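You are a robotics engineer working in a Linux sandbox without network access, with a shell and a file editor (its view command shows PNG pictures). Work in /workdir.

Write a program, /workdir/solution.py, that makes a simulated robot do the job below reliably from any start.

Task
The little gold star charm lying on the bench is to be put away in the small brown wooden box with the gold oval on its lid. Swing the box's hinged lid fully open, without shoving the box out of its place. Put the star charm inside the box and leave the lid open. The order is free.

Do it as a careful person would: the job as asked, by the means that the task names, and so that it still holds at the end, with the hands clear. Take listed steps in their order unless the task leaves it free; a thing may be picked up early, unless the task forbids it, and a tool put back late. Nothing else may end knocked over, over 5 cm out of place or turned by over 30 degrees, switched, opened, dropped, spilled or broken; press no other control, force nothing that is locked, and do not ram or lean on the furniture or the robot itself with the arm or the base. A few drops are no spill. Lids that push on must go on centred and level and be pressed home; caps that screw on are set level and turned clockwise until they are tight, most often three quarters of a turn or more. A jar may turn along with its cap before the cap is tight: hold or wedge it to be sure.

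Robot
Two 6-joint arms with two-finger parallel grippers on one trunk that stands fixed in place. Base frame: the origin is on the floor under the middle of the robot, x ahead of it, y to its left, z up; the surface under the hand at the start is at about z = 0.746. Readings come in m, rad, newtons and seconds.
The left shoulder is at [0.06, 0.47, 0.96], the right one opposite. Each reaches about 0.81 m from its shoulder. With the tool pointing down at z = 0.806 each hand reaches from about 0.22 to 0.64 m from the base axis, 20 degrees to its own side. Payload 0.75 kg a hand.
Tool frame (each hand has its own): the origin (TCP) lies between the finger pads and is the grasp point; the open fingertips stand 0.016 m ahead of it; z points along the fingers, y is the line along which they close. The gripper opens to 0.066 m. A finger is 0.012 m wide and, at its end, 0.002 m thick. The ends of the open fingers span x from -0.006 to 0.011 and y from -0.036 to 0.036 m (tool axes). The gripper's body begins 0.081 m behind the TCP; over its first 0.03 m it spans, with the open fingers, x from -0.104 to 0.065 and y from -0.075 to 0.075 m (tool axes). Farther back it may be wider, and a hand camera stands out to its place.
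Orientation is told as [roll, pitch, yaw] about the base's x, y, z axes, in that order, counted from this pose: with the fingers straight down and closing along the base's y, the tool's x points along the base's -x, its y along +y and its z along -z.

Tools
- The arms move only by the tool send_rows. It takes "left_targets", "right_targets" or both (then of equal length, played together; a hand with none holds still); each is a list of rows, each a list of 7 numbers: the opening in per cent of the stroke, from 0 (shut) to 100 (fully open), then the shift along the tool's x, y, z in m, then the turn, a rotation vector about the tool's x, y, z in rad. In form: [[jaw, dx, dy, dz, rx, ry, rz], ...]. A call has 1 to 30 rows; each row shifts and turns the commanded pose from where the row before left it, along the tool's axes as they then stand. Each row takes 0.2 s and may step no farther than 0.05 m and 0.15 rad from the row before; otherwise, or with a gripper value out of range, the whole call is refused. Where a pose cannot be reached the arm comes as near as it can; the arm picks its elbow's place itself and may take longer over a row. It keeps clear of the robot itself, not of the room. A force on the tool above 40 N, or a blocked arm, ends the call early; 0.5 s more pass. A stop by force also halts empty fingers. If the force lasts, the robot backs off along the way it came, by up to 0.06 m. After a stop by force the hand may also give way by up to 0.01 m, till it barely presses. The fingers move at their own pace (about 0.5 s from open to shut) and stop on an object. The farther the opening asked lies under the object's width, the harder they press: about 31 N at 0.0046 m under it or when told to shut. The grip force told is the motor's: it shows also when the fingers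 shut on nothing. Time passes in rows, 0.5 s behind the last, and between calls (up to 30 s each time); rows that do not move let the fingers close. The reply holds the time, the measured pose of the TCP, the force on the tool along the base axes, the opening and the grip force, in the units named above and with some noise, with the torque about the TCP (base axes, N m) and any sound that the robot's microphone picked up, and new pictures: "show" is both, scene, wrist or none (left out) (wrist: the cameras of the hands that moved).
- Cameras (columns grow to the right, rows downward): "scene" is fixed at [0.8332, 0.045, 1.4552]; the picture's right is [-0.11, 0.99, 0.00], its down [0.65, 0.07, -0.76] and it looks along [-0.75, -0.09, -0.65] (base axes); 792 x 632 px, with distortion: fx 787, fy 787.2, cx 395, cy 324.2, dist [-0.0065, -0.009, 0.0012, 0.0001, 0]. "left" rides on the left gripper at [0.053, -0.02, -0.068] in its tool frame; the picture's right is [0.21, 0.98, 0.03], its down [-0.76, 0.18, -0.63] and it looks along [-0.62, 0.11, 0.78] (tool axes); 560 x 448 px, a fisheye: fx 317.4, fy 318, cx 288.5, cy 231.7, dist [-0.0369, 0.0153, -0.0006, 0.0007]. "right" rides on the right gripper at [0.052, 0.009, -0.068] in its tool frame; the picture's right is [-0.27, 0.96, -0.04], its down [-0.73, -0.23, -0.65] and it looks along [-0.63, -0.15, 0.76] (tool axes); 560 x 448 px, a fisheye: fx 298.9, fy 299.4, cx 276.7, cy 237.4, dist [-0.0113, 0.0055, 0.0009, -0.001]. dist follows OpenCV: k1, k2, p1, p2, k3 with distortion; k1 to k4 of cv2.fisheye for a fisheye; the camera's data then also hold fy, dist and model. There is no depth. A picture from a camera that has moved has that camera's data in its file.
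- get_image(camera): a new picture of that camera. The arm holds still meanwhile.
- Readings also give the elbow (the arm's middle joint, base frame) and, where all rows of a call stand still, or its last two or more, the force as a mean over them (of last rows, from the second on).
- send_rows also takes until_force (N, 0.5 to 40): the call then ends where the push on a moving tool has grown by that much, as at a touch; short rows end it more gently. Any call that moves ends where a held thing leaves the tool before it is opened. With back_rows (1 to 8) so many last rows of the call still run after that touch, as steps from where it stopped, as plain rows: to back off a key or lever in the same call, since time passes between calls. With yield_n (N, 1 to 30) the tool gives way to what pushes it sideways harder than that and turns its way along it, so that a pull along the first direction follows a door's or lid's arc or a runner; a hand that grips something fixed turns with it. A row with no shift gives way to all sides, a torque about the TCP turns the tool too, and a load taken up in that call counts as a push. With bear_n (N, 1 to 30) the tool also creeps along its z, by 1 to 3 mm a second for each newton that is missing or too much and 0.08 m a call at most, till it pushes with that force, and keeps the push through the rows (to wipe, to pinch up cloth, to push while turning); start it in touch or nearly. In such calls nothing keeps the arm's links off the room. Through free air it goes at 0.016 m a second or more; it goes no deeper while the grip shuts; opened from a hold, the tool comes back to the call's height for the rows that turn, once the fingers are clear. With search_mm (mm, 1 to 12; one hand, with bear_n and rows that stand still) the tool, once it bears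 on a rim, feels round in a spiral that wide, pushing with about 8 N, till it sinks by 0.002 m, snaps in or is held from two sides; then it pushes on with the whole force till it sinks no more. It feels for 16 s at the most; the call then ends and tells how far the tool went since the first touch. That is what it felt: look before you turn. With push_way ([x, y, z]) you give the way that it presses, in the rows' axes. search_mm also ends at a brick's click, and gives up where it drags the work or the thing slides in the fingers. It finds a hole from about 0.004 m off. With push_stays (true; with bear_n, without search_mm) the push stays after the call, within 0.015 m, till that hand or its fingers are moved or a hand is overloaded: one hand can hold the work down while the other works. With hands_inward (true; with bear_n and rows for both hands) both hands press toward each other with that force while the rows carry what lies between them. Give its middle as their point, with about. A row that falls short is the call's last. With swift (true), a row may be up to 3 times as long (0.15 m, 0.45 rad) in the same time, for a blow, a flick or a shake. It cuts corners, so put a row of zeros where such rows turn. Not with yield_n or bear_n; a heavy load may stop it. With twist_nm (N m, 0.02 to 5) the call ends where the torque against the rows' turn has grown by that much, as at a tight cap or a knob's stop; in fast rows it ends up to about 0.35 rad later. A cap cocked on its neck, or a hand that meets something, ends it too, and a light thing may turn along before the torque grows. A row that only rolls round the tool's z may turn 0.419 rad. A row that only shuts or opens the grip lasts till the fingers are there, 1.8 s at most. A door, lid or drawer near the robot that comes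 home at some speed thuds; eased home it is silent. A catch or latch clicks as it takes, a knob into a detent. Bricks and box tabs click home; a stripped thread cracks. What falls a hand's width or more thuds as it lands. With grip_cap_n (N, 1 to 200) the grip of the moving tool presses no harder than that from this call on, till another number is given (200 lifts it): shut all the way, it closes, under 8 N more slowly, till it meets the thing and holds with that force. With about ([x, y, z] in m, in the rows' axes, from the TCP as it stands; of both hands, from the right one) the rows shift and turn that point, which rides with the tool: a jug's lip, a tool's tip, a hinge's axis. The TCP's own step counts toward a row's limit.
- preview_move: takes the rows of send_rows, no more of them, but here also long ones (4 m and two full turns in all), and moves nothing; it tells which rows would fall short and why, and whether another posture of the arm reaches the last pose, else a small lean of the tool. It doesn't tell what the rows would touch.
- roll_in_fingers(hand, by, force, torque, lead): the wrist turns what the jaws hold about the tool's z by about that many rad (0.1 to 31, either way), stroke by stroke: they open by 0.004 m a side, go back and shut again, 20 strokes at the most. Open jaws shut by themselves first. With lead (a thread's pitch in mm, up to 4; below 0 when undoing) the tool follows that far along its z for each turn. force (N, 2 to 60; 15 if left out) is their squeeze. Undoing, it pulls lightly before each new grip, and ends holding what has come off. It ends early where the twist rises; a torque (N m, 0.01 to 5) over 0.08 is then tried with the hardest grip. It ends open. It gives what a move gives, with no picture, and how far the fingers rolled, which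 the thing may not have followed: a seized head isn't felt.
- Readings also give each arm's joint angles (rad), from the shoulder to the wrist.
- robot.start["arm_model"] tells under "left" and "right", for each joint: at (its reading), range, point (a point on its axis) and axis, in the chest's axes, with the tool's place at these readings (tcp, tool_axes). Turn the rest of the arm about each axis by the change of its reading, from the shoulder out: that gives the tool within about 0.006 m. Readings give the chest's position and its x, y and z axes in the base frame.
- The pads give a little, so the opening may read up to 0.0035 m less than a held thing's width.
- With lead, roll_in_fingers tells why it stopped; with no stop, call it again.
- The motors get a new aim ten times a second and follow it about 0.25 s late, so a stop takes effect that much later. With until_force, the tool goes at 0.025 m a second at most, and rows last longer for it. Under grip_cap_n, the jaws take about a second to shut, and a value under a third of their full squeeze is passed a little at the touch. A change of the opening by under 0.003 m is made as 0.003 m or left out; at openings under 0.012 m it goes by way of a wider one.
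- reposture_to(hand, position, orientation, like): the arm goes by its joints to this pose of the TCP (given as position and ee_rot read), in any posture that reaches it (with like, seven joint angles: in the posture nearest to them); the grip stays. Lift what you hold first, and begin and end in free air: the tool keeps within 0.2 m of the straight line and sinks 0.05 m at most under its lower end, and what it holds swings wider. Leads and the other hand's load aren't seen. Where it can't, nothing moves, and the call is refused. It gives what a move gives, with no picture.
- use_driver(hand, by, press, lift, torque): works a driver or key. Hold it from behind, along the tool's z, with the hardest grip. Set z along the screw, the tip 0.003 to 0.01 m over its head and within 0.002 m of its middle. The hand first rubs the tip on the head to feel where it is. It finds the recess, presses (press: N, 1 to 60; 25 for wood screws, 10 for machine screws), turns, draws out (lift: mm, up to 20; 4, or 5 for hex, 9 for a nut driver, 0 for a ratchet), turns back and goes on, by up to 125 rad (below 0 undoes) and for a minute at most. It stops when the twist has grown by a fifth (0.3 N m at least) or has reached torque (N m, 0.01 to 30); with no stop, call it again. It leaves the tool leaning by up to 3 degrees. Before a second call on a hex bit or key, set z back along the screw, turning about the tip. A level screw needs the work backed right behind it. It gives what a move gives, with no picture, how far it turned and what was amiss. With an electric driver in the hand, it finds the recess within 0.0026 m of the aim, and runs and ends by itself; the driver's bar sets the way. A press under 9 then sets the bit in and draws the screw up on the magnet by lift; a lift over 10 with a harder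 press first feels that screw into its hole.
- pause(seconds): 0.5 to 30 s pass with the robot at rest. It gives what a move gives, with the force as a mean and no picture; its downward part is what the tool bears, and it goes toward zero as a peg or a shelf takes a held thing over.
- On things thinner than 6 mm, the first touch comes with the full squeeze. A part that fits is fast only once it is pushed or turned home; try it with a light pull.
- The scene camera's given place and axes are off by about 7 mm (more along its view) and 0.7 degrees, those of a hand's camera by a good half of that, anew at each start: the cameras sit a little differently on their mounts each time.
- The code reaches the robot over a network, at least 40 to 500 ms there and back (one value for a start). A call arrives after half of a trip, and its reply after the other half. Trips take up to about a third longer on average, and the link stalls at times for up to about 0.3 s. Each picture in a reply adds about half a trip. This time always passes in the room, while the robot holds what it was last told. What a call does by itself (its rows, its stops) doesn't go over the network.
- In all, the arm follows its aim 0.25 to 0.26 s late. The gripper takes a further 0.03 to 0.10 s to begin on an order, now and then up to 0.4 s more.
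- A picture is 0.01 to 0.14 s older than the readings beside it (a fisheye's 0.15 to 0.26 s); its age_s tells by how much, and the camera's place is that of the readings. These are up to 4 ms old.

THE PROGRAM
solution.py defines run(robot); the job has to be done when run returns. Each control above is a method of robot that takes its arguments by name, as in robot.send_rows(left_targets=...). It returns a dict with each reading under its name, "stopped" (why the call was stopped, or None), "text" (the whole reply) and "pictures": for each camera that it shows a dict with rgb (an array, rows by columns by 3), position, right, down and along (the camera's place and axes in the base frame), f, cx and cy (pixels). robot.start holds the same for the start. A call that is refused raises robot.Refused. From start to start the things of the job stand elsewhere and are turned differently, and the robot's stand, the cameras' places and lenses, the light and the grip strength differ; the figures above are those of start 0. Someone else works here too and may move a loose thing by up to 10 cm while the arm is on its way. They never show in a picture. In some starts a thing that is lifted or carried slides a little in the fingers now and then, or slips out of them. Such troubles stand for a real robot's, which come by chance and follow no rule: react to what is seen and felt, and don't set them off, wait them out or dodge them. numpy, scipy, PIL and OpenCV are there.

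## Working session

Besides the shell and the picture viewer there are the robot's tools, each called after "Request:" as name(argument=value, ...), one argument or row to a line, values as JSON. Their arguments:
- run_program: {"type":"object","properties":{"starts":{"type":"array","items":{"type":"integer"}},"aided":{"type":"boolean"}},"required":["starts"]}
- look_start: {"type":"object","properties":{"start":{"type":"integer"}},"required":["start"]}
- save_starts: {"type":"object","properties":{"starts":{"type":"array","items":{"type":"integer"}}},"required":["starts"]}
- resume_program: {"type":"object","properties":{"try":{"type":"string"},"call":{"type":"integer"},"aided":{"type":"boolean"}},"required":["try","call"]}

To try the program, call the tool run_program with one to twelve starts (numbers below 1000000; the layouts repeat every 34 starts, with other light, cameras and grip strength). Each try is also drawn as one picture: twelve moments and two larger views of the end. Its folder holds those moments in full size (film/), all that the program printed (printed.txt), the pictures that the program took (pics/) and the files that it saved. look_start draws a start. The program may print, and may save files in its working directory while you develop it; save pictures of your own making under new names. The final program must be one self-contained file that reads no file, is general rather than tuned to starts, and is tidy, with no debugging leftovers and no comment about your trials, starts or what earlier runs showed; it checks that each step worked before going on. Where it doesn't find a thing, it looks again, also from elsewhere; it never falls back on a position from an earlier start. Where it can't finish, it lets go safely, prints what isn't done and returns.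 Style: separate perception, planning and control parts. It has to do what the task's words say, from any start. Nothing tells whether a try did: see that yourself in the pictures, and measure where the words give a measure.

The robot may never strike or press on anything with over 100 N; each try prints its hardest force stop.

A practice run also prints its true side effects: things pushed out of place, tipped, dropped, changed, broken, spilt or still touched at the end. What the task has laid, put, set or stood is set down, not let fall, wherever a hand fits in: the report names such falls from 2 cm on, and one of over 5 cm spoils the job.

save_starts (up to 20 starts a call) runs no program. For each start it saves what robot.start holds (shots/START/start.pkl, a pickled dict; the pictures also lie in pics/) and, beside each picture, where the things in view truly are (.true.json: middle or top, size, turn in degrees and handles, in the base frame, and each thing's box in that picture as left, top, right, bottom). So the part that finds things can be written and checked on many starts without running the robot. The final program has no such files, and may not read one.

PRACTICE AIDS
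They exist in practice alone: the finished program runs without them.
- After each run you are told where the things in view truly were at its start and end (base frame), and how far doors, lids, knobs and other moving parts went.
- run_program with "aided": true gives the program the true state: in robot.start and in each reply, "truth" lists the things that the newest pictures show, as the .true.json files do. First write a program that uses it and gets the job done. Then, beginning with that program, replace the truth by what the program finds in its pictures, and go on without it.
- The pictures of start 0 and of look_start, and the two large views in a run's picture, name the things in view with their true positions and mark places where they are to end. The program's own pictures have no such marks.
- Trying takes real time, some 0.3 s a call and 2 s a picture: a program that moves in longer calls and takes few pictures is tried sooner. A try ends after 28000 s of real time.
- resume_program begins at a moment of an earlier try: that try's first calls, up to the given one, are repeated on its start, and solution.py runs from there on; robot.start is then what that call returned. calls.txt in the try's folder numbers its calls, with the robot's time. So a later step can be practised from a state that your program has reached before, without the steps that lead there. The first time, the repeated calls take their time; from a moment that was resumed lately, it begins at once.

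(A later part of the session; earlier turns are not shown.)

Request:
run_program(
  starts=[500,501,502,503,504,505,506,507,508,509,510,511],
)

```text
start 500: the program ran to its end; ended at 150 s after 84 calls; force stops 0; side effects: none; picture: runs/064_start500/film.png
truly, at the start (base frame, m): music box lid middle [0.356, 0.276, 0.815], turned to 5.3 degrees (shut 0.0, open 100.0); star charm middle [0.377, -0.141, 0.746], turned -159.0 degrees; music box middle [0.356, 0.276, 0.774], turned -17.0 degrees; bag sealer arm middle [0.397, -0.553, 0.809], turned to -0.0 degrees (shut 0.0, open 18.0); packing board middle [0.318, -0.551, 0.793], turned -90.0 degrees; music box swan middle [0.356, 0.276, 0.778], turned to 0.0 degrees (shut 0.0, open 360.0); bag sealer middle [0.397, -0.571, 0.769], turned -91.0 degrees; gel brush middle [0.565, 0.439, 0.823], turned -90.0 degrees; gel brush middle [0.565, 0.466, 0.823], turned -90.0 degrees; nail polish cap middle [0.549, 0.358, 0.798], turned -126.0 degrees; nail drill switch middle [0.478, 0.284, 0.773], slid to 0.0 (shut 0.0, open 0.008); water jug middle [0.532, -0.311, 0.806], turned -110.0 degrees; loose nail tip middle [0.467, 0.448, 0.745], turned 46.0 degrees; music box crank middle [0.353, 0.212, 0.773], turned to 0.5 degrees (shut 0.0, open 360.0); tin of wax middle [0.582, -0.463, 0.76], turned -90.0 degrees; nail drill middle [0.478, 0.281, 0.756], turned -90.0 degrees
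truly, at the end (base frame, m): music box lid middle [0.378, 0.322, 0.849], turned to 98.4 degrees (shut 0.0, open 100.0); star charm middle [0.329, 0.306, 0.774], turned -102.0 degrees; music box middle [0.361, 0.273, 0.774], turned -20.0 degrees; bag sealer arm middle [0.397, -0.553, 0.809], turned to -0.0 degrees (shut 0.0, open 18.0); packing board middle [0.318, -0.551, 0.793], turned -90.0 degrees; gel brush middle [0.565, 0.439, 0.823], turned -90.0 degrees; bag sealer middle [0.397, -0.571, 0.769], turned -91.0 degrees; water jug middle [0.532, -0.311, 0.806], turned -110.0 degrees; nail polish cap middle [0.549, 0.358, 0.798], turned -126.0 degrees; loose nail tip middle [0.467, 0.448, 0.745], turned 46.0 degrees; tin of wax middle [0.582, -0.463, 0.76], turned -90.0 degrees; music box swan middle [0.36, 0.273, 0.778], turned to -0.3 degrees (shut 0.0, open 360.0); gel brush pot middle [0.565, 0.452, 0.786], turned -90.0 degrees; emery board middle [0.477, 0.534, 0.745], turned 93.0 degrees; tin of wax middle [0.583, -0.388, 0.76], turned -90.0 degrees; loose nail tip middle [0.512, 0.423, 0.745], turned -70.0 degrees
truly, parts that move: music box lid turns from 0 (shut) to 100 (open) degrees: 5.3 at the start, 5.1 to 98.4 on the way, 98.4 at the end; bag sealer arm turns from 0 (shut) to 18 (open) degrees: -0 at the start, -0 to -0 on the way, -0 at the end; music box swan turns from 0 (shut) to 360 (open) degrees: 0 at the start, -0.3 to 0 on the way, -0.3 at the end; nail drill switch slides from 0 (shut) to 8 (open) mm: 0 at the start, 0 to 0 on the way, 0 at the end; music box crank turns from 0 (shut) to 360 (open) degrees: 0.5 at the start, 0.5 to 2.2 on the way, 2.2 at the end; nail drill bit turns from 0 (shut) to 360 (open) degrees: 0 at the start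, 0 to 0 on the way, 0 at the end; brush washer key slides from 0 (shut) to 2 (open) mm: -0 at the start, -0 to -0 on the way, -0 at the end; brush washer mat turns from 0 (shut) to 360 (open) degrees: -0 at the start, -0 to -0 on the way, -0 at the end
The lid is open and the star lies in the box.

start 501: the program ran to its end; ended at 476 s after 299 calls; force stops 0; side effects: none; picture: runs/064_start501/film.png
truly, at the start (base frame, m): music box lid middle [0.415, 0.096, 0.812], turned to -0.0 degrees (shut 0.0, open 100.0); star charm middle [0.371, -0.12, 0.748], turned 132.0 degrees; music box middle [0.414, 0.096, 0.776], turned 83.0 degrees; music box crank middle [0.478, 0.106, 0.774], turned to 0.5 degrees (shut 0.0, open 360.0); nail drill switch middle [0.542, 0.228, 0.774], slid to 0.0 (shut 0.0, open 0.008); nail drill middle [0.544, 0.225, 0.757], turned -65.0 degrees; nail polish cap middle [0.642, 0.261, 0.8], turned -46.0 degrees; nail polish cap middle [0.645, 0.183, 0.8], turned -62.0 degrees; gel brush middle [0.662, 0.349, 0.824], turned -90.0 degrees; loose nail tip middle [0.575, 0.342, 0.747], turned 35.0 degrees; gel brush middle [0.662, 0.376, 0.824], turned -90.0 degrees; nail polish bottle middle [0.642, 0.261, 0.768], turned -46.0 degrees
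truly, at the end (base frame, m): music box lid middle [0.36, 0.101, 0.851], turned to 96.7 degrees (shut 0.0, open 100.0); star charm middle [0.405, 0.135, 0.776], turned -5.0 degrees; music box middle [0.411, 0.099, 0.776], turned 89.0 degrees; bag sealer arm middle [0.503, -0.645, 0.811], turned to -0.0 degrees (shut 0.0, open 18.0); packing board middle [0.425, -0.643, 0.756], turned -90.0 degrees; water jug middle [0.636, -0.401, 0.807], turned -110.0 degrees; nail drill switch middle [0.542, 0.228, 0.774], slid to 0.0 (shut 0.0, open 0.008); nail drill middle [0.544, 0.225, 0.757], turned -65.0 degrees; loose nail tip middle [0.61, 0.332, 0.747], turned -70.0 degrees; brush washer key middle [0.585, -0.253, 0.772], slid to -0.0 (shut 0.0, open 0.002); gel brush pot middle [0.662, 0.362, 0.787], turned -90.0 degrees; bag sealer middle [0.503, -0.663, 0.77], turned -90.0 degrees; nail polish cap middle [0.642, 0.261, 0.8], turned -46.0 degrees; nail polish cap middle [0.687, 0.287, 0.8], turned -114.0 degrees; nail polish bottle middle [0.642, 0.261, 0.768], turned -46.0 degrees; music box swan middle [0.403, 0.102, 0.779], turned to 22.2 degrees (shut 0.0, open 360.0)
truly, parts that move: music box lid turns from 0 (shut) to 100 (open) degrees: -0 at the start, -0 to 96.7 on the way, 96.7 at the end; music box crank turns from 0 (shut) to 360 (open) degrees: 0.5 at the start, 0.5 to 9.2 on the way, 9.2 at the end; nail drill switch slides from 0 (shut) to 8 (open) mm: 0 at the start, 0 to 0 on the way, 0 at the end; bag sealer arm turns from 0 (shut) to 18 (open) degrees: -0 at the start, -0 to -0 on the way, -0 at the end; brush washer key slides from 0 (shut) to 2 (open) mm: -0 at the start, -0 to -0 on the way, -0 at the end; nail drill bit turns from 0 (shut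) to 360 (open) degrees: 0 at the start, 0 to 0 on the way, 0 at the end; brush washer mat turns from 0 (shut) to 360 (open) degrees: -0 at the start, -0 to -0 on the way, -0 at the end; ultrasonic cleaner key slides from 0 (shut) to 2 (open) mm: -0 at the start, -0 to -0 on the way, -0 at the end
Setback: the left hand was stopped: stopped in row 12 (left hand): the held thing left the tool; the commanded pose is now the measured one.
The lid is open and the star lies in the box.

start 502: the program ran to its end; ended at 147 s after 64 calls; force stops 0; side effects: none; picture: runs/064_start502/film.png
truly, at the start (base frame, m): music box lid middle [0.345, 0.172, 0.832], turned to 11.2 degrees (shut 0.0, open 100.0); star charm middle [0.292, -0.198, 0.759], turned 5.0 degrees; music box middle [0.344, 0.172, 0.787], turned -56.0 degrees; music box crank middle [0.302, 0.123, 0.786], turned to 0.5 degrees (shut 0.0, open 360.0); brush washer key middle [0.516, -0.196, 0.784], slid to -0.0 (shut 0.0, open 0.002); brush washer mat middle [0.584, -0.195, 0.789], turned to -0.0 degrees (shut 0.0, open 360.0); make-up brush middle [0.583, -0.035, 0.766], turned 0.0 degrees; make-up brush middle [0.583, -0.065, 0.766], turned 0.0 degrees; brush washer middle [0.57, -0.195, 0.794], turned -90.0 degrees; make-up brush middle [0.583, -0.095, 0.766], turned 0.0 degrees; bangle middle [0.592, 0.061, 0.764], turned -90.0 degrees; ring dish middle [0.592, 0.08, 0.762], turned -90.0 degrees; ring middle [0.575, 0.124, 0.763], turned -90.0 degrees; nail drill bit middle [0.553, 0.187, 0.767], turned to 0.0 degrees (shut 0.0, open 360.0); ring middle [0.61, 0.125, 0.763], turned -90.0 degrees; water jug middle [0.569, -0.344, 0.819], turned -110.0 degrees
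truly, at the end (base frame, m): music box lid middle [0.389, 0.199, 0.862], turned to 98.1 degrees (shut 0.0, open 100.0); star charm middle [0.381, 0.151, 0.787], turned -54.0 degrees; music box middle [0.345, 0.171, 0.787], turned -57.0 degrees; bag sealer arm middle [0.437, -0.588, 0.822], turned to -0.0 degrees (shut 0.0, open 18.0); gel brush middle [0.589, 0.433, 0.836], turned -90.0 degrees; gel brush middle [0.59, 0.406, 0.836], turned -90.0 degrees; loose nail tip middle [0.47, 0.417, 0.758], turned 77.0 degrees; packing board middle [0.359, -0.587, 0.768], turned -89.0 degrees; emery board middle [0.501, 0.5, 0.758], turned 93.0 degrees; water jug middle [0.569, -0.344, 0.819], turned -110.0 degrees; gel brush pot middle [0.589, 0.42, 0.799], turned -90.0 degrees; bag sealer middle [0.438, -0.606, 0.782], turned -90.0 degrees; loose nail tip middle [0.538, 0.389, 0.758], turned -70.0 degrees; nail polish cap middle [0.584, 0.316, 0.811], turned -44.0 degrees; emery board middle [0.535, 0.514, 0.758], turned -97.0 degrees; loose nail tip middle [0.557, 0.458, 0.758], turned -35.0 degrees
truly, parts that move: music box lid turns from 0 (shut) to 100 (open) degrees: 11.2 at the start, 11.1 to 98.1 on the way, 98.1 at the end; music box crank turns from 0 (shut) to 360 (open) degrees: 0.5 at the start, 0.5 to 0.6 on the way, 0.6 at the end; brush washer key slides from 0 (shut) to 2 (open) mm: -0 at the start, -0 to -0 on the way, -0 at the end; brush washer mat turns from 0 (shut) to 360 (open) degrees: -0 at the start, -0 to -0 on the way, -0 at the end; nail drill bit turns from 0 (shut) to 360 (open) degrees: 0 at the start, 0 to 0 on the way, 0 at the end; bag sealer arm turns from 0 (shut) to 18 (open) degrees: -0 at the start, -0 to -0 on the way, -0 at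 the end; nail drill switch slides from 0 (shut) to 8 (open) mm: 0 at the start, 0 to 0 on the way, 0 at the end; music box swan turns from 0 (shut) to 360 (open) degrees: 0 at the start, -0.1 to 0 on the way, -0.1 at the end
The lid is open and the star lies in the box.

start 503: the program ran to its end; ended at 208 s after 95 calls; force stops 0; side effects: none; picture: runs/064_start503/film.png
truly, at the start (base frame, m): music box lid middle [0.276, -0.024, 0.821], turned to 10.2 degrees (shut 0.0, open 100.0); star charm middle [0.387, -0.121, 0.749], turned -124.0 degrees; music box middle [0.276, -0.023, 0.777], turned 178.0 degrees; music box crank middle [0.261, 0.04, 0.776], turned to 0.5 degrees (shut 0.0, open 360.0); brush washer key middle [0.45, -0.266, 0.774], slid to -0.0 (shut 0.0, open 0.002); brush washer mat middle [0.516, -0.249, 0.779], turned to -0.0 degrees (shut 0.0, open 360.0); brush washer middle [0.503, -0.253, 0.784], turned -76.0 degrees; make-up brush middle [0.518, -0.09, 0.756], turned -19.0 degrees; nail drill bit middle [0.469, 0.117, 0.757], turned to 0.0 degrees (shut 0.0, open 360.0); nail drill switch middle [0.493, 0.206, 0.776], slid to 0.0 (shut 0.0, open 0.008); make-up brush middle [0.554, -0.167, 0.756], turned -6.0 degrees; make-up brush middle [0.557, -0.137, 0.756], turned -6.0 degrees; nail drill middle [0.492, 0.202, 0.759], turned -105.0 degrees; water jug middle [0.512, -0.413, 0.808], turned -116.0 degrees; bangle middle [0.56, -0.007, 0.754], turned -87.0 degrees; nail polish cap middle [0.559, 0.213, 0.801], turned -63.0 degrees
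truly, at the end (base frame, m): music box lid middle [0.273, -0.077, 0.851], turned to 99.5 degrees (shut 0.0, open 100.0); star charm middle [0.248, -0.031, 0.777], turned 121.0 degrees; music box middle [0.276, -0.024, 0.777], turned 177.0 degrees; water jug middle [0.512, -0.413, 0.808], turned -116.0 degrees; bag sealer arm middle [0.356, -0.642, 0.812], turned to -0.0 degrees (shut 0.0, open 18.0); brush washer key middle [0.45, -0.266, 0.774], slid to -0.0 (shut 0.0, open 0.002); emery board middle [0.535, 0.432, 0.748], turned -93.0 degrees; tin of wax middle [0.556, -0.494, 0.763], turned -96.0 degrees; loose nail tip middle [0.526, 0.333, 0.748], turned 29.0 degrees; emery board middle [0.57, 0.444, 0.748], turned -103.0 degrees; packing board middle [0.278, -0.632, 0.758], turned -95.0 degrees; tin of wax middle [0.549, -0.569, 0.763], turned -96.0 degrees; brush washer mat middle [0.516, -0.249, 0.779], turned to -0.0 degrees (shut 0.0, open 360.0); gel brush pot middle [0.615, 0.344, 0.788], turned -96.0 degrees; brush washer middle [0.503, -0.253, 0.784], turned -76.0 degrees; bag sealer middle [0.354, -0.66, 0.772], turned -96.0 degrees
truly, parts that move: music box lid turns from 0 (shut) to 100 (open) degrees: 10.2 at the start, 10.2 to 99.5 on the way, 99.5 at the end; music box crank turns from 0 (shut) to 360 (open) degrees: 0.5 at the start, 0.5 to 1.8 on the way, 1.2 at the end; brush washer key slides from 0 (shut) to 2 (open) mm: -0 at the start, -0 to -0 on the way, -0 at the end; brush washer mat turns from 0 (shut) to 360 (open) degrees: -0 at the start, -0 to -0 on the way, -0 at the end; nail drill bit turns from 0 (shut) to 360 (open) degrees: 0 at the start, 0 to 0 on the way, 0 at the end; nail drill switch slides from 0 (shut) to 8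 (open) mm: 0 at the start, 0 to 0 on the way, 0 at the end; music box swan turns from 0 (shut) to 360 (open) degrees: 0 at the start, -0.1 to 0 on the way, 0 at the end; bag sealer arm turns from 0 (shut) to 18 (open) degrees: -0 at the start, -0 to -0 on the way, -0 at the end
The lid is open and the star lies in the box.

start 504: the program ran to its end; ended at 179 s after 87 calls; force stops 0; side effects: none; picture: runs/064_start504/film.png
truly, at the start (base frame, m): music box lid middle [0.347, 0.179, 0.818], turned to 7.7 degrees (shut 0.0, open 100.0); star charm middle [0.405, -0.128, 0.747], turned 104.0 degrees; music box middle [0.346, 0.179, 0.775], turned -80.0 degrees; nail drill switch middle [0.533, 0.359, 0.774], slid to 0.0 (shut 0.0, open 0.008); music box crank middle [0.288, 0.151, 0.774], turned to 0.5 degrees (shut 0.0, open 360.0); nail drill middle [0.534, 0.355, 0.757], turned -73.0 degrees; gel brush middle [0.566, 0.479, 0.824], turned -88.0 degrees; nail polish cap middle [0.595, 0.382, 0.799], turned -85.0 degrees; nail polish cap middle [0.615, 0.329, 0.799], turned -46.0 degrees; nail polish cap middle [0.593, 0.418, 0.799], turned -112.0 degrees; loose nail tip middle [0.429, 0.463, 0.746], turned 74.0 degrees; felt cleaning pad middle [0.575, 0.257, 0.757]; ring middle [0.546, 0.201, 0.751], turned -95.0 degrees; brush washer key middle [0.513, -0.126, 0.772], slid to -0.0 (shut 0.0, open 0.002); nail polish bottle middle [0.595, 0.382, 0.768], turned -85.0 degrees; loose nail tip middle [0.515, 0.46, 0.746], turned -68.0 degrees
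truly, at the end (base frame, m): music box lid middle [0.399, 0.182, 0.85], turned to 100.0 degrees (shut 0.0, open 100.0); star charm middle [0.373, 0.15, 0.775], turned -146.0 degrees; music box middle [0.347, 0.173, 0.775], turned -80.0 degrees; bag sealer arm middle [0.448, -0.521, 0.81], turned to -0.0 degrees (shut 0.0, open 18.0); packing board middle [0.37, -0.522, 0.756], turned -87.0 degrees; loose nail tip middle [0.429, 0.463, 0.746], turned 74.0 degrees; bag sealer middle [0.449, -0.539, 0.77], turned -88.0 degrees; gel brush pot middle [0.565, 0.492, 0.787], turned -88.0 degrees; nail drill middle [0.534, 0.355, 0.757], turned -73.0 degrees; nail polish cap middle [0.615, 0.329, 0.799], turned -46.0 degrees; water jug middle [0.571, -0.272, 0.807], turned -108.0 degrees; nail polish bottle middle [0.595, 0.382, 0.768], turned -85.0 degrees; open pot of gel middle [0.577, 0.573, 0.755], turned -88.0 degrees; music box swan middle [0.346, 0.173, 0.779], turned to -0.4 degrees (shut 0.0, open 360.0); tin of wax middle [0.629, -0.421, 0.761], turned -88.0 degrees; nail polish bottle middle [0.615, 0.329, 0.768], turned -46.0 degrees
truly, parts that move: music box lid turns from 0 (shut) to 100 (open) degrees: 7.7 at the start, 7.5 to 100 on the way, 100 at the end; nail drill switch slides from 0 (shut) to 8 (open) mm: 0 at the start, 0 to 0 on the way, 0 at the end; music box crank turns from 0 (shut) to 360 (open) degrees: 0.5 at the start, 0.5 to 2.2 on the way, 2.2 at the end; brush washer key slides from 0 (shut) to 2 (open) mm: -0 at the start, -0 to -0 on the way, -0 at the end; bag sealer arm turns from 0 (shut) to 18 (open) degrees: -0 at the start, -0 to -0 on the way, -0 at the end; music box swan turns from 0 (shut) to 360 (open) degrees: 0 at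 the start, -0.4 to 0 on the way, -0.4 at the end; dust collector switch slides from 0 (shut) to 8 (open) mm: 0 at the start, 0 to 0 on the way, 0 at the end; brush washer mat turns from 0 (shut) to 360 (open) degrees: -0 at the start, -0 to -0 on the way, -0 at the end
Setback: the work is not where it was.
The lid is open and the star lies in the box.

start 505: the program ran to its end; ended at 181 s after 79 calls; force stops 0; side effects: none; picture: runs/064_start505/film.png
truly, at the start (base frame, m): music box lid middle [0.389, 0.083, 0.833], turned to 10.2 degrees (shut 0.0, open 100.0); star charm middle [0.264, -0.224, 0.761], turned -152.0 degrees; music box middle [0.39, 0.083, 0.789], turned 92.0 degrees; music box swan middle [0.39, 0.083, 0.793], turned to 0.0 degrees (shut 0.0, open 360.0); nail drill bit middle [0.41, 0.199, 0.769], turned to 0.0 degrees (shut 0.0, open 360.0); brush washer key middle [0.482, -0.155, 0.786], slid to -0.0 (shut 0.0, open 0.002); music box crank middle [0.451, 0.102, 0.788], turned to 0.5 degrees (shut 0.0, open 360.0); nail drill switch middle [0.439, 0.286, 0.787], slid to 0.0 (shut 0.0, open 0.008); nail drill middle [0.438, 0.282, 0.77], turned -108.0 degrees; brush washer mat middle [0.545, -0.182, 0.791], turned to -0.0 degrees (shut 0.0, open 360.0); brush washer middle [0.532, -0.176, 0.796], turned -113.0 degrees; nail polish cap middle [0.562, 0.246, 0.813], turned -100.0 degrees; ring middle [0.539, 0.12, 0.765], turned -88.0 degrees; water jug middle [0.539, -0.343, 0.82], turned -111.0 degrees; nail polish bottle middle [0.562, 0.246, 0.781], turned -100.0 degrees; make-up brush middle [0.558, -0.095, 0.768], turned -1.0 degrees
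truly, at the end (base frame, m): music box lid middle [0.335, 0.084, 0.864], turned to 97.7 degrees (shut 0.0, open 100.0); star charm middle [0.383, 0.052, 0.789], turned 122.0 degrees; music box middle [0.387, 0.084, 0.789], turned 90.0 degrees; bag sealer arm middle [0.404, -0.586, 0.824], turned to -0.0 degrees (shut 0.0, open 18.0); nail drill switch middle [0.439, 0.286, 0.787], slid to 0.0 (shut 0.0, open 0.008); loose nail tip middle [0.486, 0.401, 0.76], turned 34.0 degrees; packing board middle [0.325, -0.583, 0.77], turned -90.0 degrees; water jug middle [0.539, -0.343, 0.82], turned -111.0 degrees; emery board middle [0.486, 0.501, 0.76], turned -88.0 degrees; nail drill middle [0.438, 0.282, 0.77], turned -108.0 degrees; gel brush pot middle [0.573, 0.42, 0.8], turned -91.0 degrees; loose nail tip middle [0.521, 0.39, 0.76], turned -71.0 degrees; bag sealer middle [0.403, -0.604, 0.783], turned -91.0 degrees; emery board middle [0.52, 0.515, 0.76], turned -98.0 degrees; nail polish cap middle [0.597, 0.345, 0.813], turned -115.0 degrees; loose nail tip middle [0.541, 0.458, 0.76], turned -36.0 degrees
truly, parts that move: music box lid turns from 0 (shut) to 100 (open) degrees: 10.2 at the start, 10.1 to 97.7 on the way, 97.7 at the end; music box swan turns from 0 (shut) to 360 (open) degrees: 0 at the start, -0.2 to 0 on the way, -0.2 at the end; nail drill bit turns from 0 (shut) to 360 (open) degrees: 0 at the start, 0 to 0 on the way, 0 at the end; brush washer key slides from 0 (shut) to 2 (open) mm: -0 at the start, -0 to -0 on the way, -0 at the end; music box crank turns from 0 (shut) to 360 (open) degrees: 0.5 at the start, 0.5 to 0.7 on the way, 0.7 at the end; nail drill switch slides from 0 (shut) to 8 (open) mm: 0 at the start, 0 to 0 on the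 way, 0 at the end; brush washer mat turns from 0 (shut) to 360 (open) degrees: -0 at the start, -0 to -0 on the way, -0 at the end; bag sealer arm turns from 0 (shut) to 18 (open) degrees: -0 at the start, -0 to -0 on the way, -0 at the end
The lid is open and the star lies in the box.

start 506: the program ran to its end; ended at 171 s after 91 calls; force stops 0; side effects: none; picture: runs/064_start506/film.png
truly, at the start (base frame, m): music box lid middle [0.308, 0.016, 0.831], turned to 10.9 degrees (shut 0.0, open 100.0); star charm middle [0.345, -0.175, 0.758], turned 32.0 degrees; music box middle [0.307, 0.017, 0.786], turned -151.0 degrees; music box crank middle [0.262, 0.063, 0.785], turned to 0.5 degrees (shut 0.0, open 360.0); ring middle [0.466, 0.117, 0.762], turned -90.0 degrees; nail drill bit middle [0.481, 0.157, 0.767], turned to 0.0 degrees (shut 0.0, open 360.0); nail drill switch middle [0.474, 0.249, 0.785], slid to 0.0 (shut 0.0, open 0.008); bangle middle [0.485, 0.059, 0.764], turned -90.0 degrees; brush washer key middle [0.419, -0.169, 0.783], slid to -0.0 (shut 0.0, open 0.002); ring dish middle [0.484, 0.076, 0.761], turned -90.0 degrees; ring middle [0.505, 0.117, 0.763], turned -90.0 degrees; nail drill middle [0.474, 0.245, 0.768], turned -85.0 degrees; felt cleaning pad middle [0.533, 0.187, 0.769]; nail polish cap middle [0.56, 0.247, 0.81], turned -60.0 degrees; brush washer mat middle [0.485, -0.184, 0.789], turned to -0.0 degrees (shut 0.0, open 360.0); brush washer middle [0.472, -0.181, 0.794], turned -103.0 degrees
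truly, at the end (base frame, m): music box lid middle [0.333, -0.034, 0.861], turned to 99.7 degrees (shut 0.0, open 100.0); star charm middle [0.288, -0.019, 0.786], turned 47.0 degrees; music box middle [0.307, 0.013, 0.786], turned -151.0 degrees; bag sealer arm middle [0.347, -0.579, 0.822], turned to -0.0 degrees (shut 0.0, open 18.0); gel brush middle [0.541, 0.435, 0.835], turned -92.0 degrees; gel brush middle [0.54, 0.408, 0.835], turned -92.0 degrees; water jug middle [0.488, -0.341, 0.818], turned -112.0 degrees; loose nail tip middle [0.453, 0.405, 0.757], turned 33.0 degrees; emery board middle [0.455, 0.505, 0.757], turned -89.0 degrees; gel brush pot middle [0.541, 0.422, 0.798], turned -92.0 degrees; loose nail tip middle [0.488, 0.393, 0.757], turned -72.0 degrees; tin of wax middle [0.537, -0.419, 0.772], turned -92.0 degrees; nail polish cap middle [0.563, 0.346, 0.81], turned -116.0 degrees; tin of wax middle [0.535, -0.494, 0.772], turned -92.0 degrees; packing board middle [0.269, -0.575, 0.767], turned -92.0 degrees; bag sealer middle [0.346, -0.597, 0.781], turned -92.0 degrees
truly, parts that move: music box lid turns from 0 (shut) to 100 (open) degrees: 10.9 at the start, 10.8 to 99.7 on the way, 99.7 at the end; music box crank turns from 0 (shut) to 360 (open) degrees: 0.5 at the start, 0.5 to 0.8 on the way, 0.8 at the end; nail drill bit turns from 0 (shut) to 360 (open) degrees: 0 at the start, 0 to 0 on the way, 0 at the end; nail drill switch slides from 0 (shut) to 8 (open) mm: 0 at the start, 0 to 0 on the way, 0 at the end; brush washer key slides from 0 (shut) to 2 (open) mm: -0 at the start, -0 to -0 on the way, -0 at the end; brush washer mat turns from 0 (shut) to 360 (open) degrees: -0 at the start, -0 to -0 on the way, -0 at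 the end; bag sealer arm turns from 0 (shut) to 18 (open) degrees: -0 at the start, -0 to -0 on the way, -0 at the end; music box swan turns from 0 (shut) to 360 (open) degrees: 0 at the start, -0.2 to 0 on the way, -0.2 at the end
The lid is open and the star lies in the box.

start 507: the program ran to its end; ended at 127 s after 70 calls; force stops 0; side effects: none; picture: runs/064_start507/film.png
truly, at the start (base frame, m): music box lid middle [0.284, 0.198, 0.822], turned to 19.2 degrees (shut 0.0, open 100.0); star charm middle [0.305, 0.035, 0.743], turned 43.0 degrees; music box middle [0.287, 0.199, 0.771], turned 115.0 degrees; bag sealer arm middle [0.457, -0.479, 0.806], turned to -0.0 degrees (shut 0.0, open 18.0); packing board middle [0.379, -0.486, 0.752], turned -84.0 degrees; bag sealer middle [0.459, -0.497, 0.766], turned -84.0 degrees; nail drill switch middle [0.401, 0.38, 0.77], slid to 0.0 (shut 0.0, open 0.008); gel brush middle [0.51, 0.526, 0.82], turned -84.0 degrees; pouch of nails middle [0.346, -0.66, 0.745], turned -84.0 degrees; lash comb middle [0.594, -0.528, 0.747], turned -84.0 degrees; gel brush middle [0.507, 0.553, 0.82], turned -84.0 degrees; nail polish cap middle [0.506, 0.415, 0.795], turned -56.0 degrees; nail drill middle [0.4, 0.376, 0.753], turned -105.0 degrees; cuticle pusher middle [0.623, -0.525, 0.748], turned -84.0 degrees; steel tool tray middle [0.623, -0.525, 0.746], turned -84.0 degrees; photo turntable switch middle [0.449, -0.725, 0.764], slid to 0.0 (shut 0.0, open 0.008)
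truly, at the end (base frame, m): music box lid middle [0.238, 0.177, 0.846], turned to 99.1 degrees (shut 0.0, open 100.0); star charm middle [0.255, 0.227, 0.771], turned 25.0 degrees; music box middle [0.286, 0.2, 0.771], turned 115.0 degrees; bag sealer arm middle [0.457, -0.479, 0.806], turned to -0.0 degrees (shut 0.0, open 18.0); packing board middle [0.379, -0.486, 0.752], turned -84.0 degrees; gel brush middle [0.51, 0.526, 0.82], turned -84.0 degrees; bag sealer middle [0.459, -0.497, 0.766], turned -84.0 degrees; nail drill switch middle [0.401, 0.38, 0.77], slid to 0.0 (shut 0.0, open 0.008); gel brush middle [0.507, 0.553, 0.82], turned -84.0 degrees; nail polish cap middle [0.506, 0.415, 0.795], turned -56.0 degrees; nail drill middle [0.4, 0.376, 0.753], turned -105.0 degrees; nail polish cap middle [0.541, 0.467, 0.795], turned -108.0 degrees; nail polish cap middle [0.545, 0.432, 0.795], turned -81.0 degrees; loose nail tip middle [0.397, 0.516, 0.742], turned 37.0 degrees; gel brush pot middle [0.508, 0.539, 0.783], turned -84.0 degrees; nail polish bottle middle [0.506, 0.415, 0.764], turned -56.0 degrees
truly, parts that move: music box lid turns from 0 (shut) to 100 (open) degrees: 19.2 at the start, 19.1 to 99.1 on the way, 99.1 at the end; bag sealer arm turns from 0 (shut) to 18 (open) degrees: -0 at the start, -0 to -0 on the way, -0 at the end; nail drill switch slides from 0 (shut) to 8 (open) mm: 0 at the start, 0 to 0 on the way, 0 at the end; photo turntable switch slides from 0 (shut) to 8 (open) mm: 0 at the start, 0 to 0 on the way, 0 at the end; music box swan turns from 0 (shut) to 360 (open) degrees: 0 at the start, -0.1 to 0 on the way, -0.1 at the end; music box crank turns from 0 (shut) to 360 (open) degrees: 0.5 at the start, 0.5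 to 1.3 on the way, 1.3 at the end; nail drill bit turns from 0 (shut) to 360 (open) degrees: 0 at the start, 0 to 0 on the way, 0 at the end; brush washer key slides from 0 (shut) to 2 (open) mm: -0 at the start, -0 to -0 on the way, -0 at the end
The lid is open and the star lies in the box.

start 508: the program ran to its end; ended at 198 s after 95 calls; force stops 0; side effects: none; picture: runs/064_start508/film.png
truly, at the start (base frame, m): music box lid middle [0.375, -0.007, 0.833], turned to 8.3 degrees (shut 0.0, open 100.0); star charm middle [0.341, -0.206, 0.762], turned 131.0 degrees; music box middle [0.375, -0.007, 0.79], turned 38.0 degrees; brush washer key middle [0.445, -0.268, 0.787], slid to -0.0 (shut 0.0, open 0.002); brush washer mat middle [0.508, -0.242, 0.793], turned to -0.0 degrees (shut 0.0, open 360.0); brush washer middle [0.495, -0.248, 0.798], turned -68.0 degrees; water jug middle [0.538, -0.391, 0.822], turned -115.0 degrees; music box crank middle [0.427, -0.046, 0.789], turned to 0.5 degrees (shut 0.0, open 360.0); make-up brush middle [0.566, -0.14, 0.769], turned -10.0 degrees; make-up brush middle [0.58, -0.116, 0.769], turned -5.0 degrees; make-up brush middle [0.583, -0.086, 0.769], turned -5.0 degrees; wax warmer dial middle [0.68, -0.346, 0.799], turned to 0.0 degrees (shut 0.0, open 120.0); tin of wax middle [0.583, -0.472, 0.776], turned -95.0 degrees; nail drill bit middle [0.463, 0.161, 0.77], turned to 0.0 degrees (shut 0.0, open 360.0); ultrasonic cleaner key middle [0.695, -0.121, 0.793], slid to -0.0 (shut 0.0, open 0.002); nail drill switch middle [0.48, 0.251, 0.789], slid to 0.0 (shut 0.0, open 0.008)
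truly, at the end (base frame, m): music box lid middle [0.34, 0.036, 0.865], turned to 100.0 degrees (shut 0.0, open 100.0); star charm middle [0.351, -0.03, 0.79], turned 34.0 degrees; music box middle [0.373, -0.006, 0.79], turned 38.0 degrees; bag sealer arm middle [0.384, -0.622, 0.826], turned to -0.0 degrees (shut 0.0, open 18.0); water jug middle [0.538, -0.391, 0.822], turned -115.0 degrees; packing board middle [0.306, -0.613, 0.809], turned -95.0 degrees; brush washer key middle [0.445, -0.268, 0.787], slid to -0.0 (shut 0.0, open 0.002); gel brush middle [0.635, 0.38, 0.839], turned -95.0 degrees; nail drill switch middle [0.48, 0.251, 0.789], slid to 0.0 (shut 0.0, open 0.008); gel brush middle [0.633, 0.353, 0.839], turned -95.0 degrees; emery board middle [0.554, 0.454, 0.761], turned -92.0 degrees; bag sealer middle [0.382, -0.64, 0.785], turned -95.0 degrees; loose nail tip middle [0.545, 0.354, 0.761], turned 30.0 degrees; tin of wax middle [0.583, -0.472, 0.776], turned -95.0 degrees; nail drill middle [0.48, 0.247, 0.772], turned -101.0 degrees; brush washer mat middle [0.508, -0.242, 0.793], turned to -0.0 degrees (shut 0.0, open 360.0)
truly, parts that move: music box lid turns from 0 (shut) to 100 (open) degrees: 8.3 at the start, 8.3 to 100 on the way, 100 at the end; brush washer key slides from 0 (shut) to 2 (open) mm: -0 at the start, -0 to -0 on the way, -0 at the end; brush washer mat turns from 0 (shut) to 360 (open) degrees: -0 at the start, -0 to -0 on the way, -0 at the end; music box crank turns from 0 (shut) to 360 (open) degrees: 0.5 at the start, 0.5 to 9.8 on the way, 9.8 at the end; wax warmer dial turns from 0 (shut) to 120 (open) degrees: 0 at the start, 0 to 0 on the way, 0 at the end; nail drill bit turns from 0 (shut) to 360 (open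) degrees: 0 at the start, 0 to 0 on the way, 0 at the end; ultrasonic cleaner key slides from 0 (shut) to 2 (open) mm: -0 at the start, -0 to -0 on the way, -0 at the end; nail drill switch slides from 0 (shut) to 8 (open) mm: 0 at the start, 0 to 0 on the way, 0 at the end
Setback: the right hand was stopped: stopped in row 29 (right hand): the held thing left the tool; the commanded pose is now the measured one.
The lid is open and the star lies in the box.

start 509: the program ran to its end; ended at 147 s after 89 calls; force stops 0; side effects: none; picture: runs/064_start509/film.png
truly, at the start (base frame, m): music box lid middle [0.33, 0.248, 0.824], turned to 15.7 degrees (shut 0.0, open 100.0); star charm middle [0.408, 0.026, 0.747], turned 2.0 degrees; music box middle [0.328, 0.248, 0.775], turned -79.0 degrees; bag sealer arm middle [0.392, -0.514, 0.811], turned to -0.0 degrees (shut 0.0, open 18.0); packing board middle [0.313, -0.513, 0.794], turned -89.0 degrees; bag sealer middle [0.392, -0.532, 0.77], turned -90.0 degrees; music box swan middle [0.328, 0.248, 0.779], turned to 0.0 degrees (shut 0.0, open 360.0); nail drill bit middle [0.384, 0.323, 0.756], turned to 0.0 degrees (shut 0.0, open 360.0); nail drill switch middle [0.457, 0.38, 0.774], slid to 0.0 (shut 0.0, open 0.008); music box crank middle [0.27, 0.219, 0.774], turned to 0.5 degrees (shut 0.0, open 360.0); nail drill middle [0.454, 0.378, 0.757], turned -142.0 degrees; nail polish cap middle [0.531, 0.311, 0.799], turned -38.0 degrees; lash comb middle [0.523, -0.576, 0.751], turned -90.0 degrees; tin of wax middle [0.576, -0.421, 0.761], turned -90.0 degrees; gel brush middle [0.544, 0.48, 0.824], turned -90.0 degrees; cuticle pusher middle [0.552, -0.576, 0.752],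 turned -90.0 degrees
truly, at the end (base frame, m): music box lid middle [0.386, 0.257, 0.85], turned to 97.5 degrees (shut 0.0, open 100.0); star charm middle [0.356, 0.226, 0.775], turned -35.0 degrees; music box middle [0.335, 0.249, 0.775], turned -81.0 degrees; bag sealer arm middle [0.392, -0.514, 0.811], turned to -0.0 degrees (shut 0.0, open 18.0); packing board middle [0.313, -0.513, 0.794], turned -89.0 degrees; bag sealer middle [0.392, -0.532, 0.77], turned -90.0 degrees; gel brush middle [0.544, 0.48, 0.824], turned -90.0 degrees; gel brush middle [0.544, 0.507, 0.824], turned -90.0 degrees; nail drill switch middle [0.457, 0.38, 0.774], slid to 0.0 (shut 0.0, open 0.008); nail drill middle [0.454, 0.378, 0.757], turned -142.0 degrees; nail drill bit middle [0.384, 0.323, 0.756], turned to 0.0 degrees (shut 0.0, open 360.0); loose nail tip middle [0.454, 0.44, 0.747], turned 38.0 degrees; nail polish cap middle [0.569, 0.419, 0.799], turned -114.0 degrees; nail polish cap middle [0.531, 0.311, 0.799], turned -38.0 degrees; gel brush pot middle [0.544, 0.494, 0.787], turned -90.0 degrees; lash comb middle [0.523, -0.576, 0.751], turned -90.0 degrees
truly, parts that move: music box lid turns from 0 (shut) to 100 (open) degrees: 15.7 at the start, 15.2 to 97.5 on the way, 97.5 at the end; bag sealer arm turns from 0 (shut) to 18 (open) degrees: -0 at the start, -0 to -0 on the way, -0 at the end; music box swan turns from 0 (shut) to 360 (open) degrees: 0 at the start, -0.2 to 0 on the way, -0.2 at the end; nail drill bit turns from 0 (shut) to 360 (open) degrees: 0 at the start, 0 to 0 on the way, 0 at the end; nail drill switch slides from 0 (shut) to 8 (open) mm: 0 at the start, 0 to 0 on the way, 0 at the end; music box crank turns from 0 (shut) to 360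 (open) degrees: 0.5 at the start, 0.5 to 0.9 on the way, 0.9 at the end; brush washer key slides from 0 (shut) to 2 (open) mm: -0 at the start, -0 to -0 on the way, -0 at the end; brush washer mat turns from 0 (shut) to 360 (open) degrees: -0 at the start, -0 to -0 on the way, -0 at the end
Setback: the work is not where it was.
The lid is open and the star lies in the box.

start 510: the program ran to its end; ended at 194 s after 80 calls; force stops 0; side effects: none; picture: runs/064_start510/film.png
truly, at the start (base frame, m): music box lid middle [0.282, 0.133, 0.819], turned to 6.6 degrees (shut 0.0, open 100.0); star charm middle [0.416, -0.213, 0.749], turned -110.0 degrees; music box middle [0.282, 0.133, 0.777], turned 82.0 degrees; music box crank middle [0.346, 0.141, 0.776], turned to 0.5 degrees (shut 0.0, open 360.0); nail drill switch middle [0.52, 0.268, 0.776], slid to 0.0 (shut 0.0, open 0.008); nail drill middle [0.522, 0.265, 0.759], turned -62.0 degrees; gel brush middle [0.598, 0.365, 0.826], turned -92.0 degrees; nail polish cap middle [0.613, 0.198, 0.801], turned -42.0 degrees; nail drill bit middle [0.563, 0.187, 0.758], turned to 0.0 degrees (shut 0.0, open 360.0); loose nail tip middle [0.51, 0.361, 0.749], turned 33.0 degrees; nail polish cap middle [0.619, 0.266, 0.801], turned -90.0 degrees; gel brush middle [0.599, 0.392, 0.826], turned -92.0 degrees; nail polish cap middle [0.621, 0.302, 0.801], turned -116.0 degrees; ring middle [0.545, 0.091, 0.753], turned -101.0 degrees; loose nail tip middle [0.558, 0.331, 0.749], turned -76.0 degrees; felt cleaning pad middle [0.59, 0.143, 0.76]
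truly, at the end (base frame, m): 
truly, parts that move: music box lid turns from 0 (shut) to 100 (open) degrees: 6.6 at the start, 6.5 to 98.6 on the way, 98.6 at the end; music box crank turns from 0 (shut) to 360 (open) degrees: 0.5 at the start, 0.5 to 0.8 on the way, 0.8 at the end; nail drill switch slides from 0 (shut) to 8 (open) mm: 0 at the start, 0 to 0 on the way, 0 at the end; nail drill bit turns from 0 (shut) to 360 (open) degrees: 0 at the start, 0 to 0 on the way, 0 at the end; bag sealer arm turns from 0 (shut) to 18 (open) degrees: -0 at the start, -0 to -0 on the way, -0 at the end; music box swan turns from 0 (shut) to 360 (open) degrees: 0 at the start, -0.3 to 0 on the way, -0.3 at the end; brush washer key slides from 0 (shut) to 2 (open) mm: -0 at the start, -0 to -0 on the way, -0 at the end; brush washer mat turns from 0 (shut) to 360 (open) degrees: -0 at the start, -0 to -0 on the way, -0 at the end
The lid is open and the star lies in the box.

start 511: the program ran to its end; ended at 284 s after 155 calls; force stops 0; side effects: none; picture: runs/064_start511/film.png
truly, at the start (base frame, m): music box lid middle [0.329, 0.004, 0.822], turned to -0.0 degrees (shut 0.0, open 100.0); star charm middle [0.398, -0.161, 0.757], turned 63.0 degrees; music box middle [0.329, 0.004, 0.785], turned 98.0 degrees; music box crank middle [0.388, 0.03, 0.784], turned to 0.5 degrees (shut 0.0, open 360.0); ring middle [0.463, 0.177, 0.761], turned -68.0 degrees; nail drill bit middle [0.364, 0.264, 0.766], turned to 0.0 degrees (shut 0.0, open 360.0); bangle middle [0.5, 0.131, 0.763], turned -68.0 degrees; ring dish middle [0.494, 0.147, 0.76], turned -68.0 degrees; ring middle [0.497, 0.191, 0.762], turned -68.0 degrees; brush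 washer key middle [0.477, -0.147, 0.782], slid to -0.0 (shut 0.0, open 0.002); water jug middle [0.488, -0.301, 0.817], turned -79.0 degrees; make-up brush middle [0.51, 0.031, 0.764], turned 4.0 degrees; felt cleaning pad middle [0.505, 0.252, 0.768]; make-up brush middle [0.513, 0.002, 0.764], turned 4.0 degrees; nail drill switch middle [0.384, 0.354, 0.784], slid to 0.0 (shut 0.0, open 0.008); nail drill middle [0.383, 0.35, 0.767], turned -102.0 degrees
truly, at the end (base frame, m): music box lid middle [0.279, -0.003, 0.86], turned to 98.1 degrees (shut 0.0, open 100.0); star charm middle [0.33, -0.026, 0.785], turned -9.0 degrees; music box middle [0.33, 0.006, 0.785], turned 100.0 degrees; gel brush middle [0.489, 0.473, 0.834], turned -86.0 degrees; gel brush middle [0.487, 0.499, 0.834], turned -86.0 degrees; bag sealer arm middle [0.4, -0.53, 0.821], turned to -0.0 degrees (shut 0.0, open 18.0); nail polish cap middle [0.518, 0.413, 0.809], turned -110.0 degrees; nail drill switch middle [0.384, 0.354, 0.784], slid to 0.0 (shut 0.0, open 0.008); gel brush pot middle [0.488, 0.486, 0.797], turned -86.0 degrees; nail polish cap middle [0.521, 0.377, 0.809], turned -83.0 degrees; nail drill middle [0.383, 0.35, 0.767], turned -102.0 degrees; nail polish cap middle [0.523, 0.341, 0.809], turned -64.0 degrees; loose nail tip middle [0.403, 0.46, 0.757], turned 39.0 degrees; loose nail tip middle [0.438, 0.452, 0.757], turned -66.0 degrees; packing board middle [0.322, -0.533, 0.766], turned -86.0 degrees; water jug middle [0.488, -0.301, 0.817], turned -79.0 degrees
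truly, parts that move: music box lid turns from 0 (shut) to 100 (open) degrees: -0 at the start, -0 to 98.1 on the way, 98.1 at the end; music box crank turns from 0 (shut) to 360 (open) degrees: 0.5 at the start, 0.5 to 5.3 on the way, 5.3 at the end; nail drill bit turns from 0 (shut) to 360 (open) degrees: 0 at the start, 0 to 0 on the way, 0 at the end; brush washer key slides from 0 (shut) to 2 (open) mm: -0 at the start, -0 to -0 on the way, -0 at the end; nail drill switch slides from 0 (shut) to 8 (open) mm: 0 at the start, 0 to 0 on the way, 0 at the end; brush washer mat turns from 0 (shut) to 360 (open) degrees: -0 at the start, -0 to -0 on the way, -0 at the end; bag sealer arm turns from 0 (shut) to 18 (open) degrees: -0 at the start, -0 to -0 on the way, -0 at the end; dust collector switch slides from 0 (shut) to 8 (open) mm: 0 at the start, 0 to 0 on the way, 0 at the end
The lid is open and the star lies in the box.
```

View /workdir/runs/064_start510/film.png

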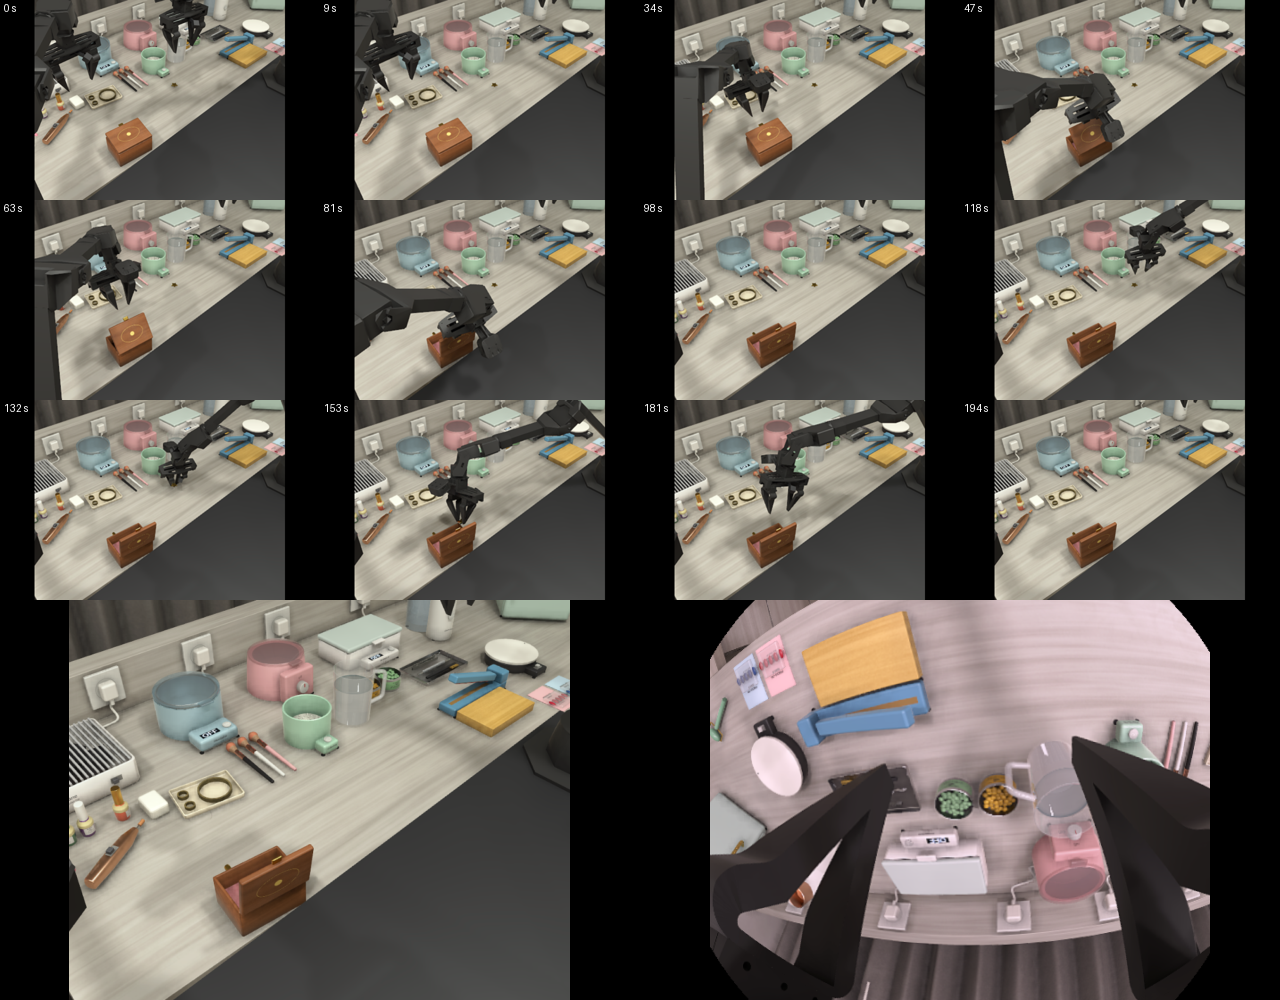

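```bash
cd /workdir && cat > dev/inbox.py <<'EOF'
import numpy as np,sys
for line in sys.stdin:
    v=line.split()
    if not v: continue
    s,sx,sy,sz,bx,by,bz,t=map(float,v)
    a=np.radians(t); d=np.array([sx-bx,sy-by])
    print(int(s),'along %.0f (lim 55) across %.0f (lim 37) dz %.0f'%(1e3*d@[np.cos(a),np.sin(a)],1e3*d@[-np.sin(a),np.cos(a)],1e3*(sz-bz)))
EOF
python dev/inbox.py <<'EOF'
500 .329 .306 .774 .361 .273 .774 -20
501 .405 .135 .776 .411 .099 .776 89
502 .381 .151 .787 .345 .171 .787 -57
503 .248 -.031 .777 .276 -.024 .777 177
504 .373 .15 .775 .347 .173 .775 -80
505 .383 .052 .789 .387 .084 .789 90
506 .288 -.019 .786 .307 .013 .786 -151
507 .255 .227 .771 .286 .2 .771 115
508 .351 -.03 .79 .373 -.006 .79 38
509 .356 .226 .775 .335 .249 .775 -81
511 .33 -.026 .785 .33 .006 .785 100
EOF
ls runs/064_start510 runs/064_start510/pics | tail -20
```

```text
500 along -41 (lim 55) across 20 (lim 37) dz 0
501 along 36 (lim 55) across 7 (lim 37) dz 0
502 along 36 (lim 55) across 19 (lim 37) dz 0
503 along 28 (lim 55) across 8 (lim 37) dz 0
504 along 27 (lim 55) across 22 (lim 37) dz 0
505 along -32 (lim 55) across 4 (lim 37) dz 0
506 along 32 (lim 55) across 19 (lim 37) dz 0
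507 along 38 (lim 55) across 17 (lim 37) dz 0
508 along -32 (lim 55) across -5 (lim 37) dz 0
509 along 26 (lim 55) across 17 (lim 37) dz 0
511 along -32 (lim 55) across 6 (lim 37) dz 0
049_scene.json
049_scene.png
050_left.json
050_left.png
051_right.json
051_right.png
057_right.json
057_right.png
064_right.json
064_right.png
067_right.json
067_right.png
074_right.json
074_right.png
086_right.json
086_right.png
089_right.json
089_right.png
100_right.json
100_right.png
```

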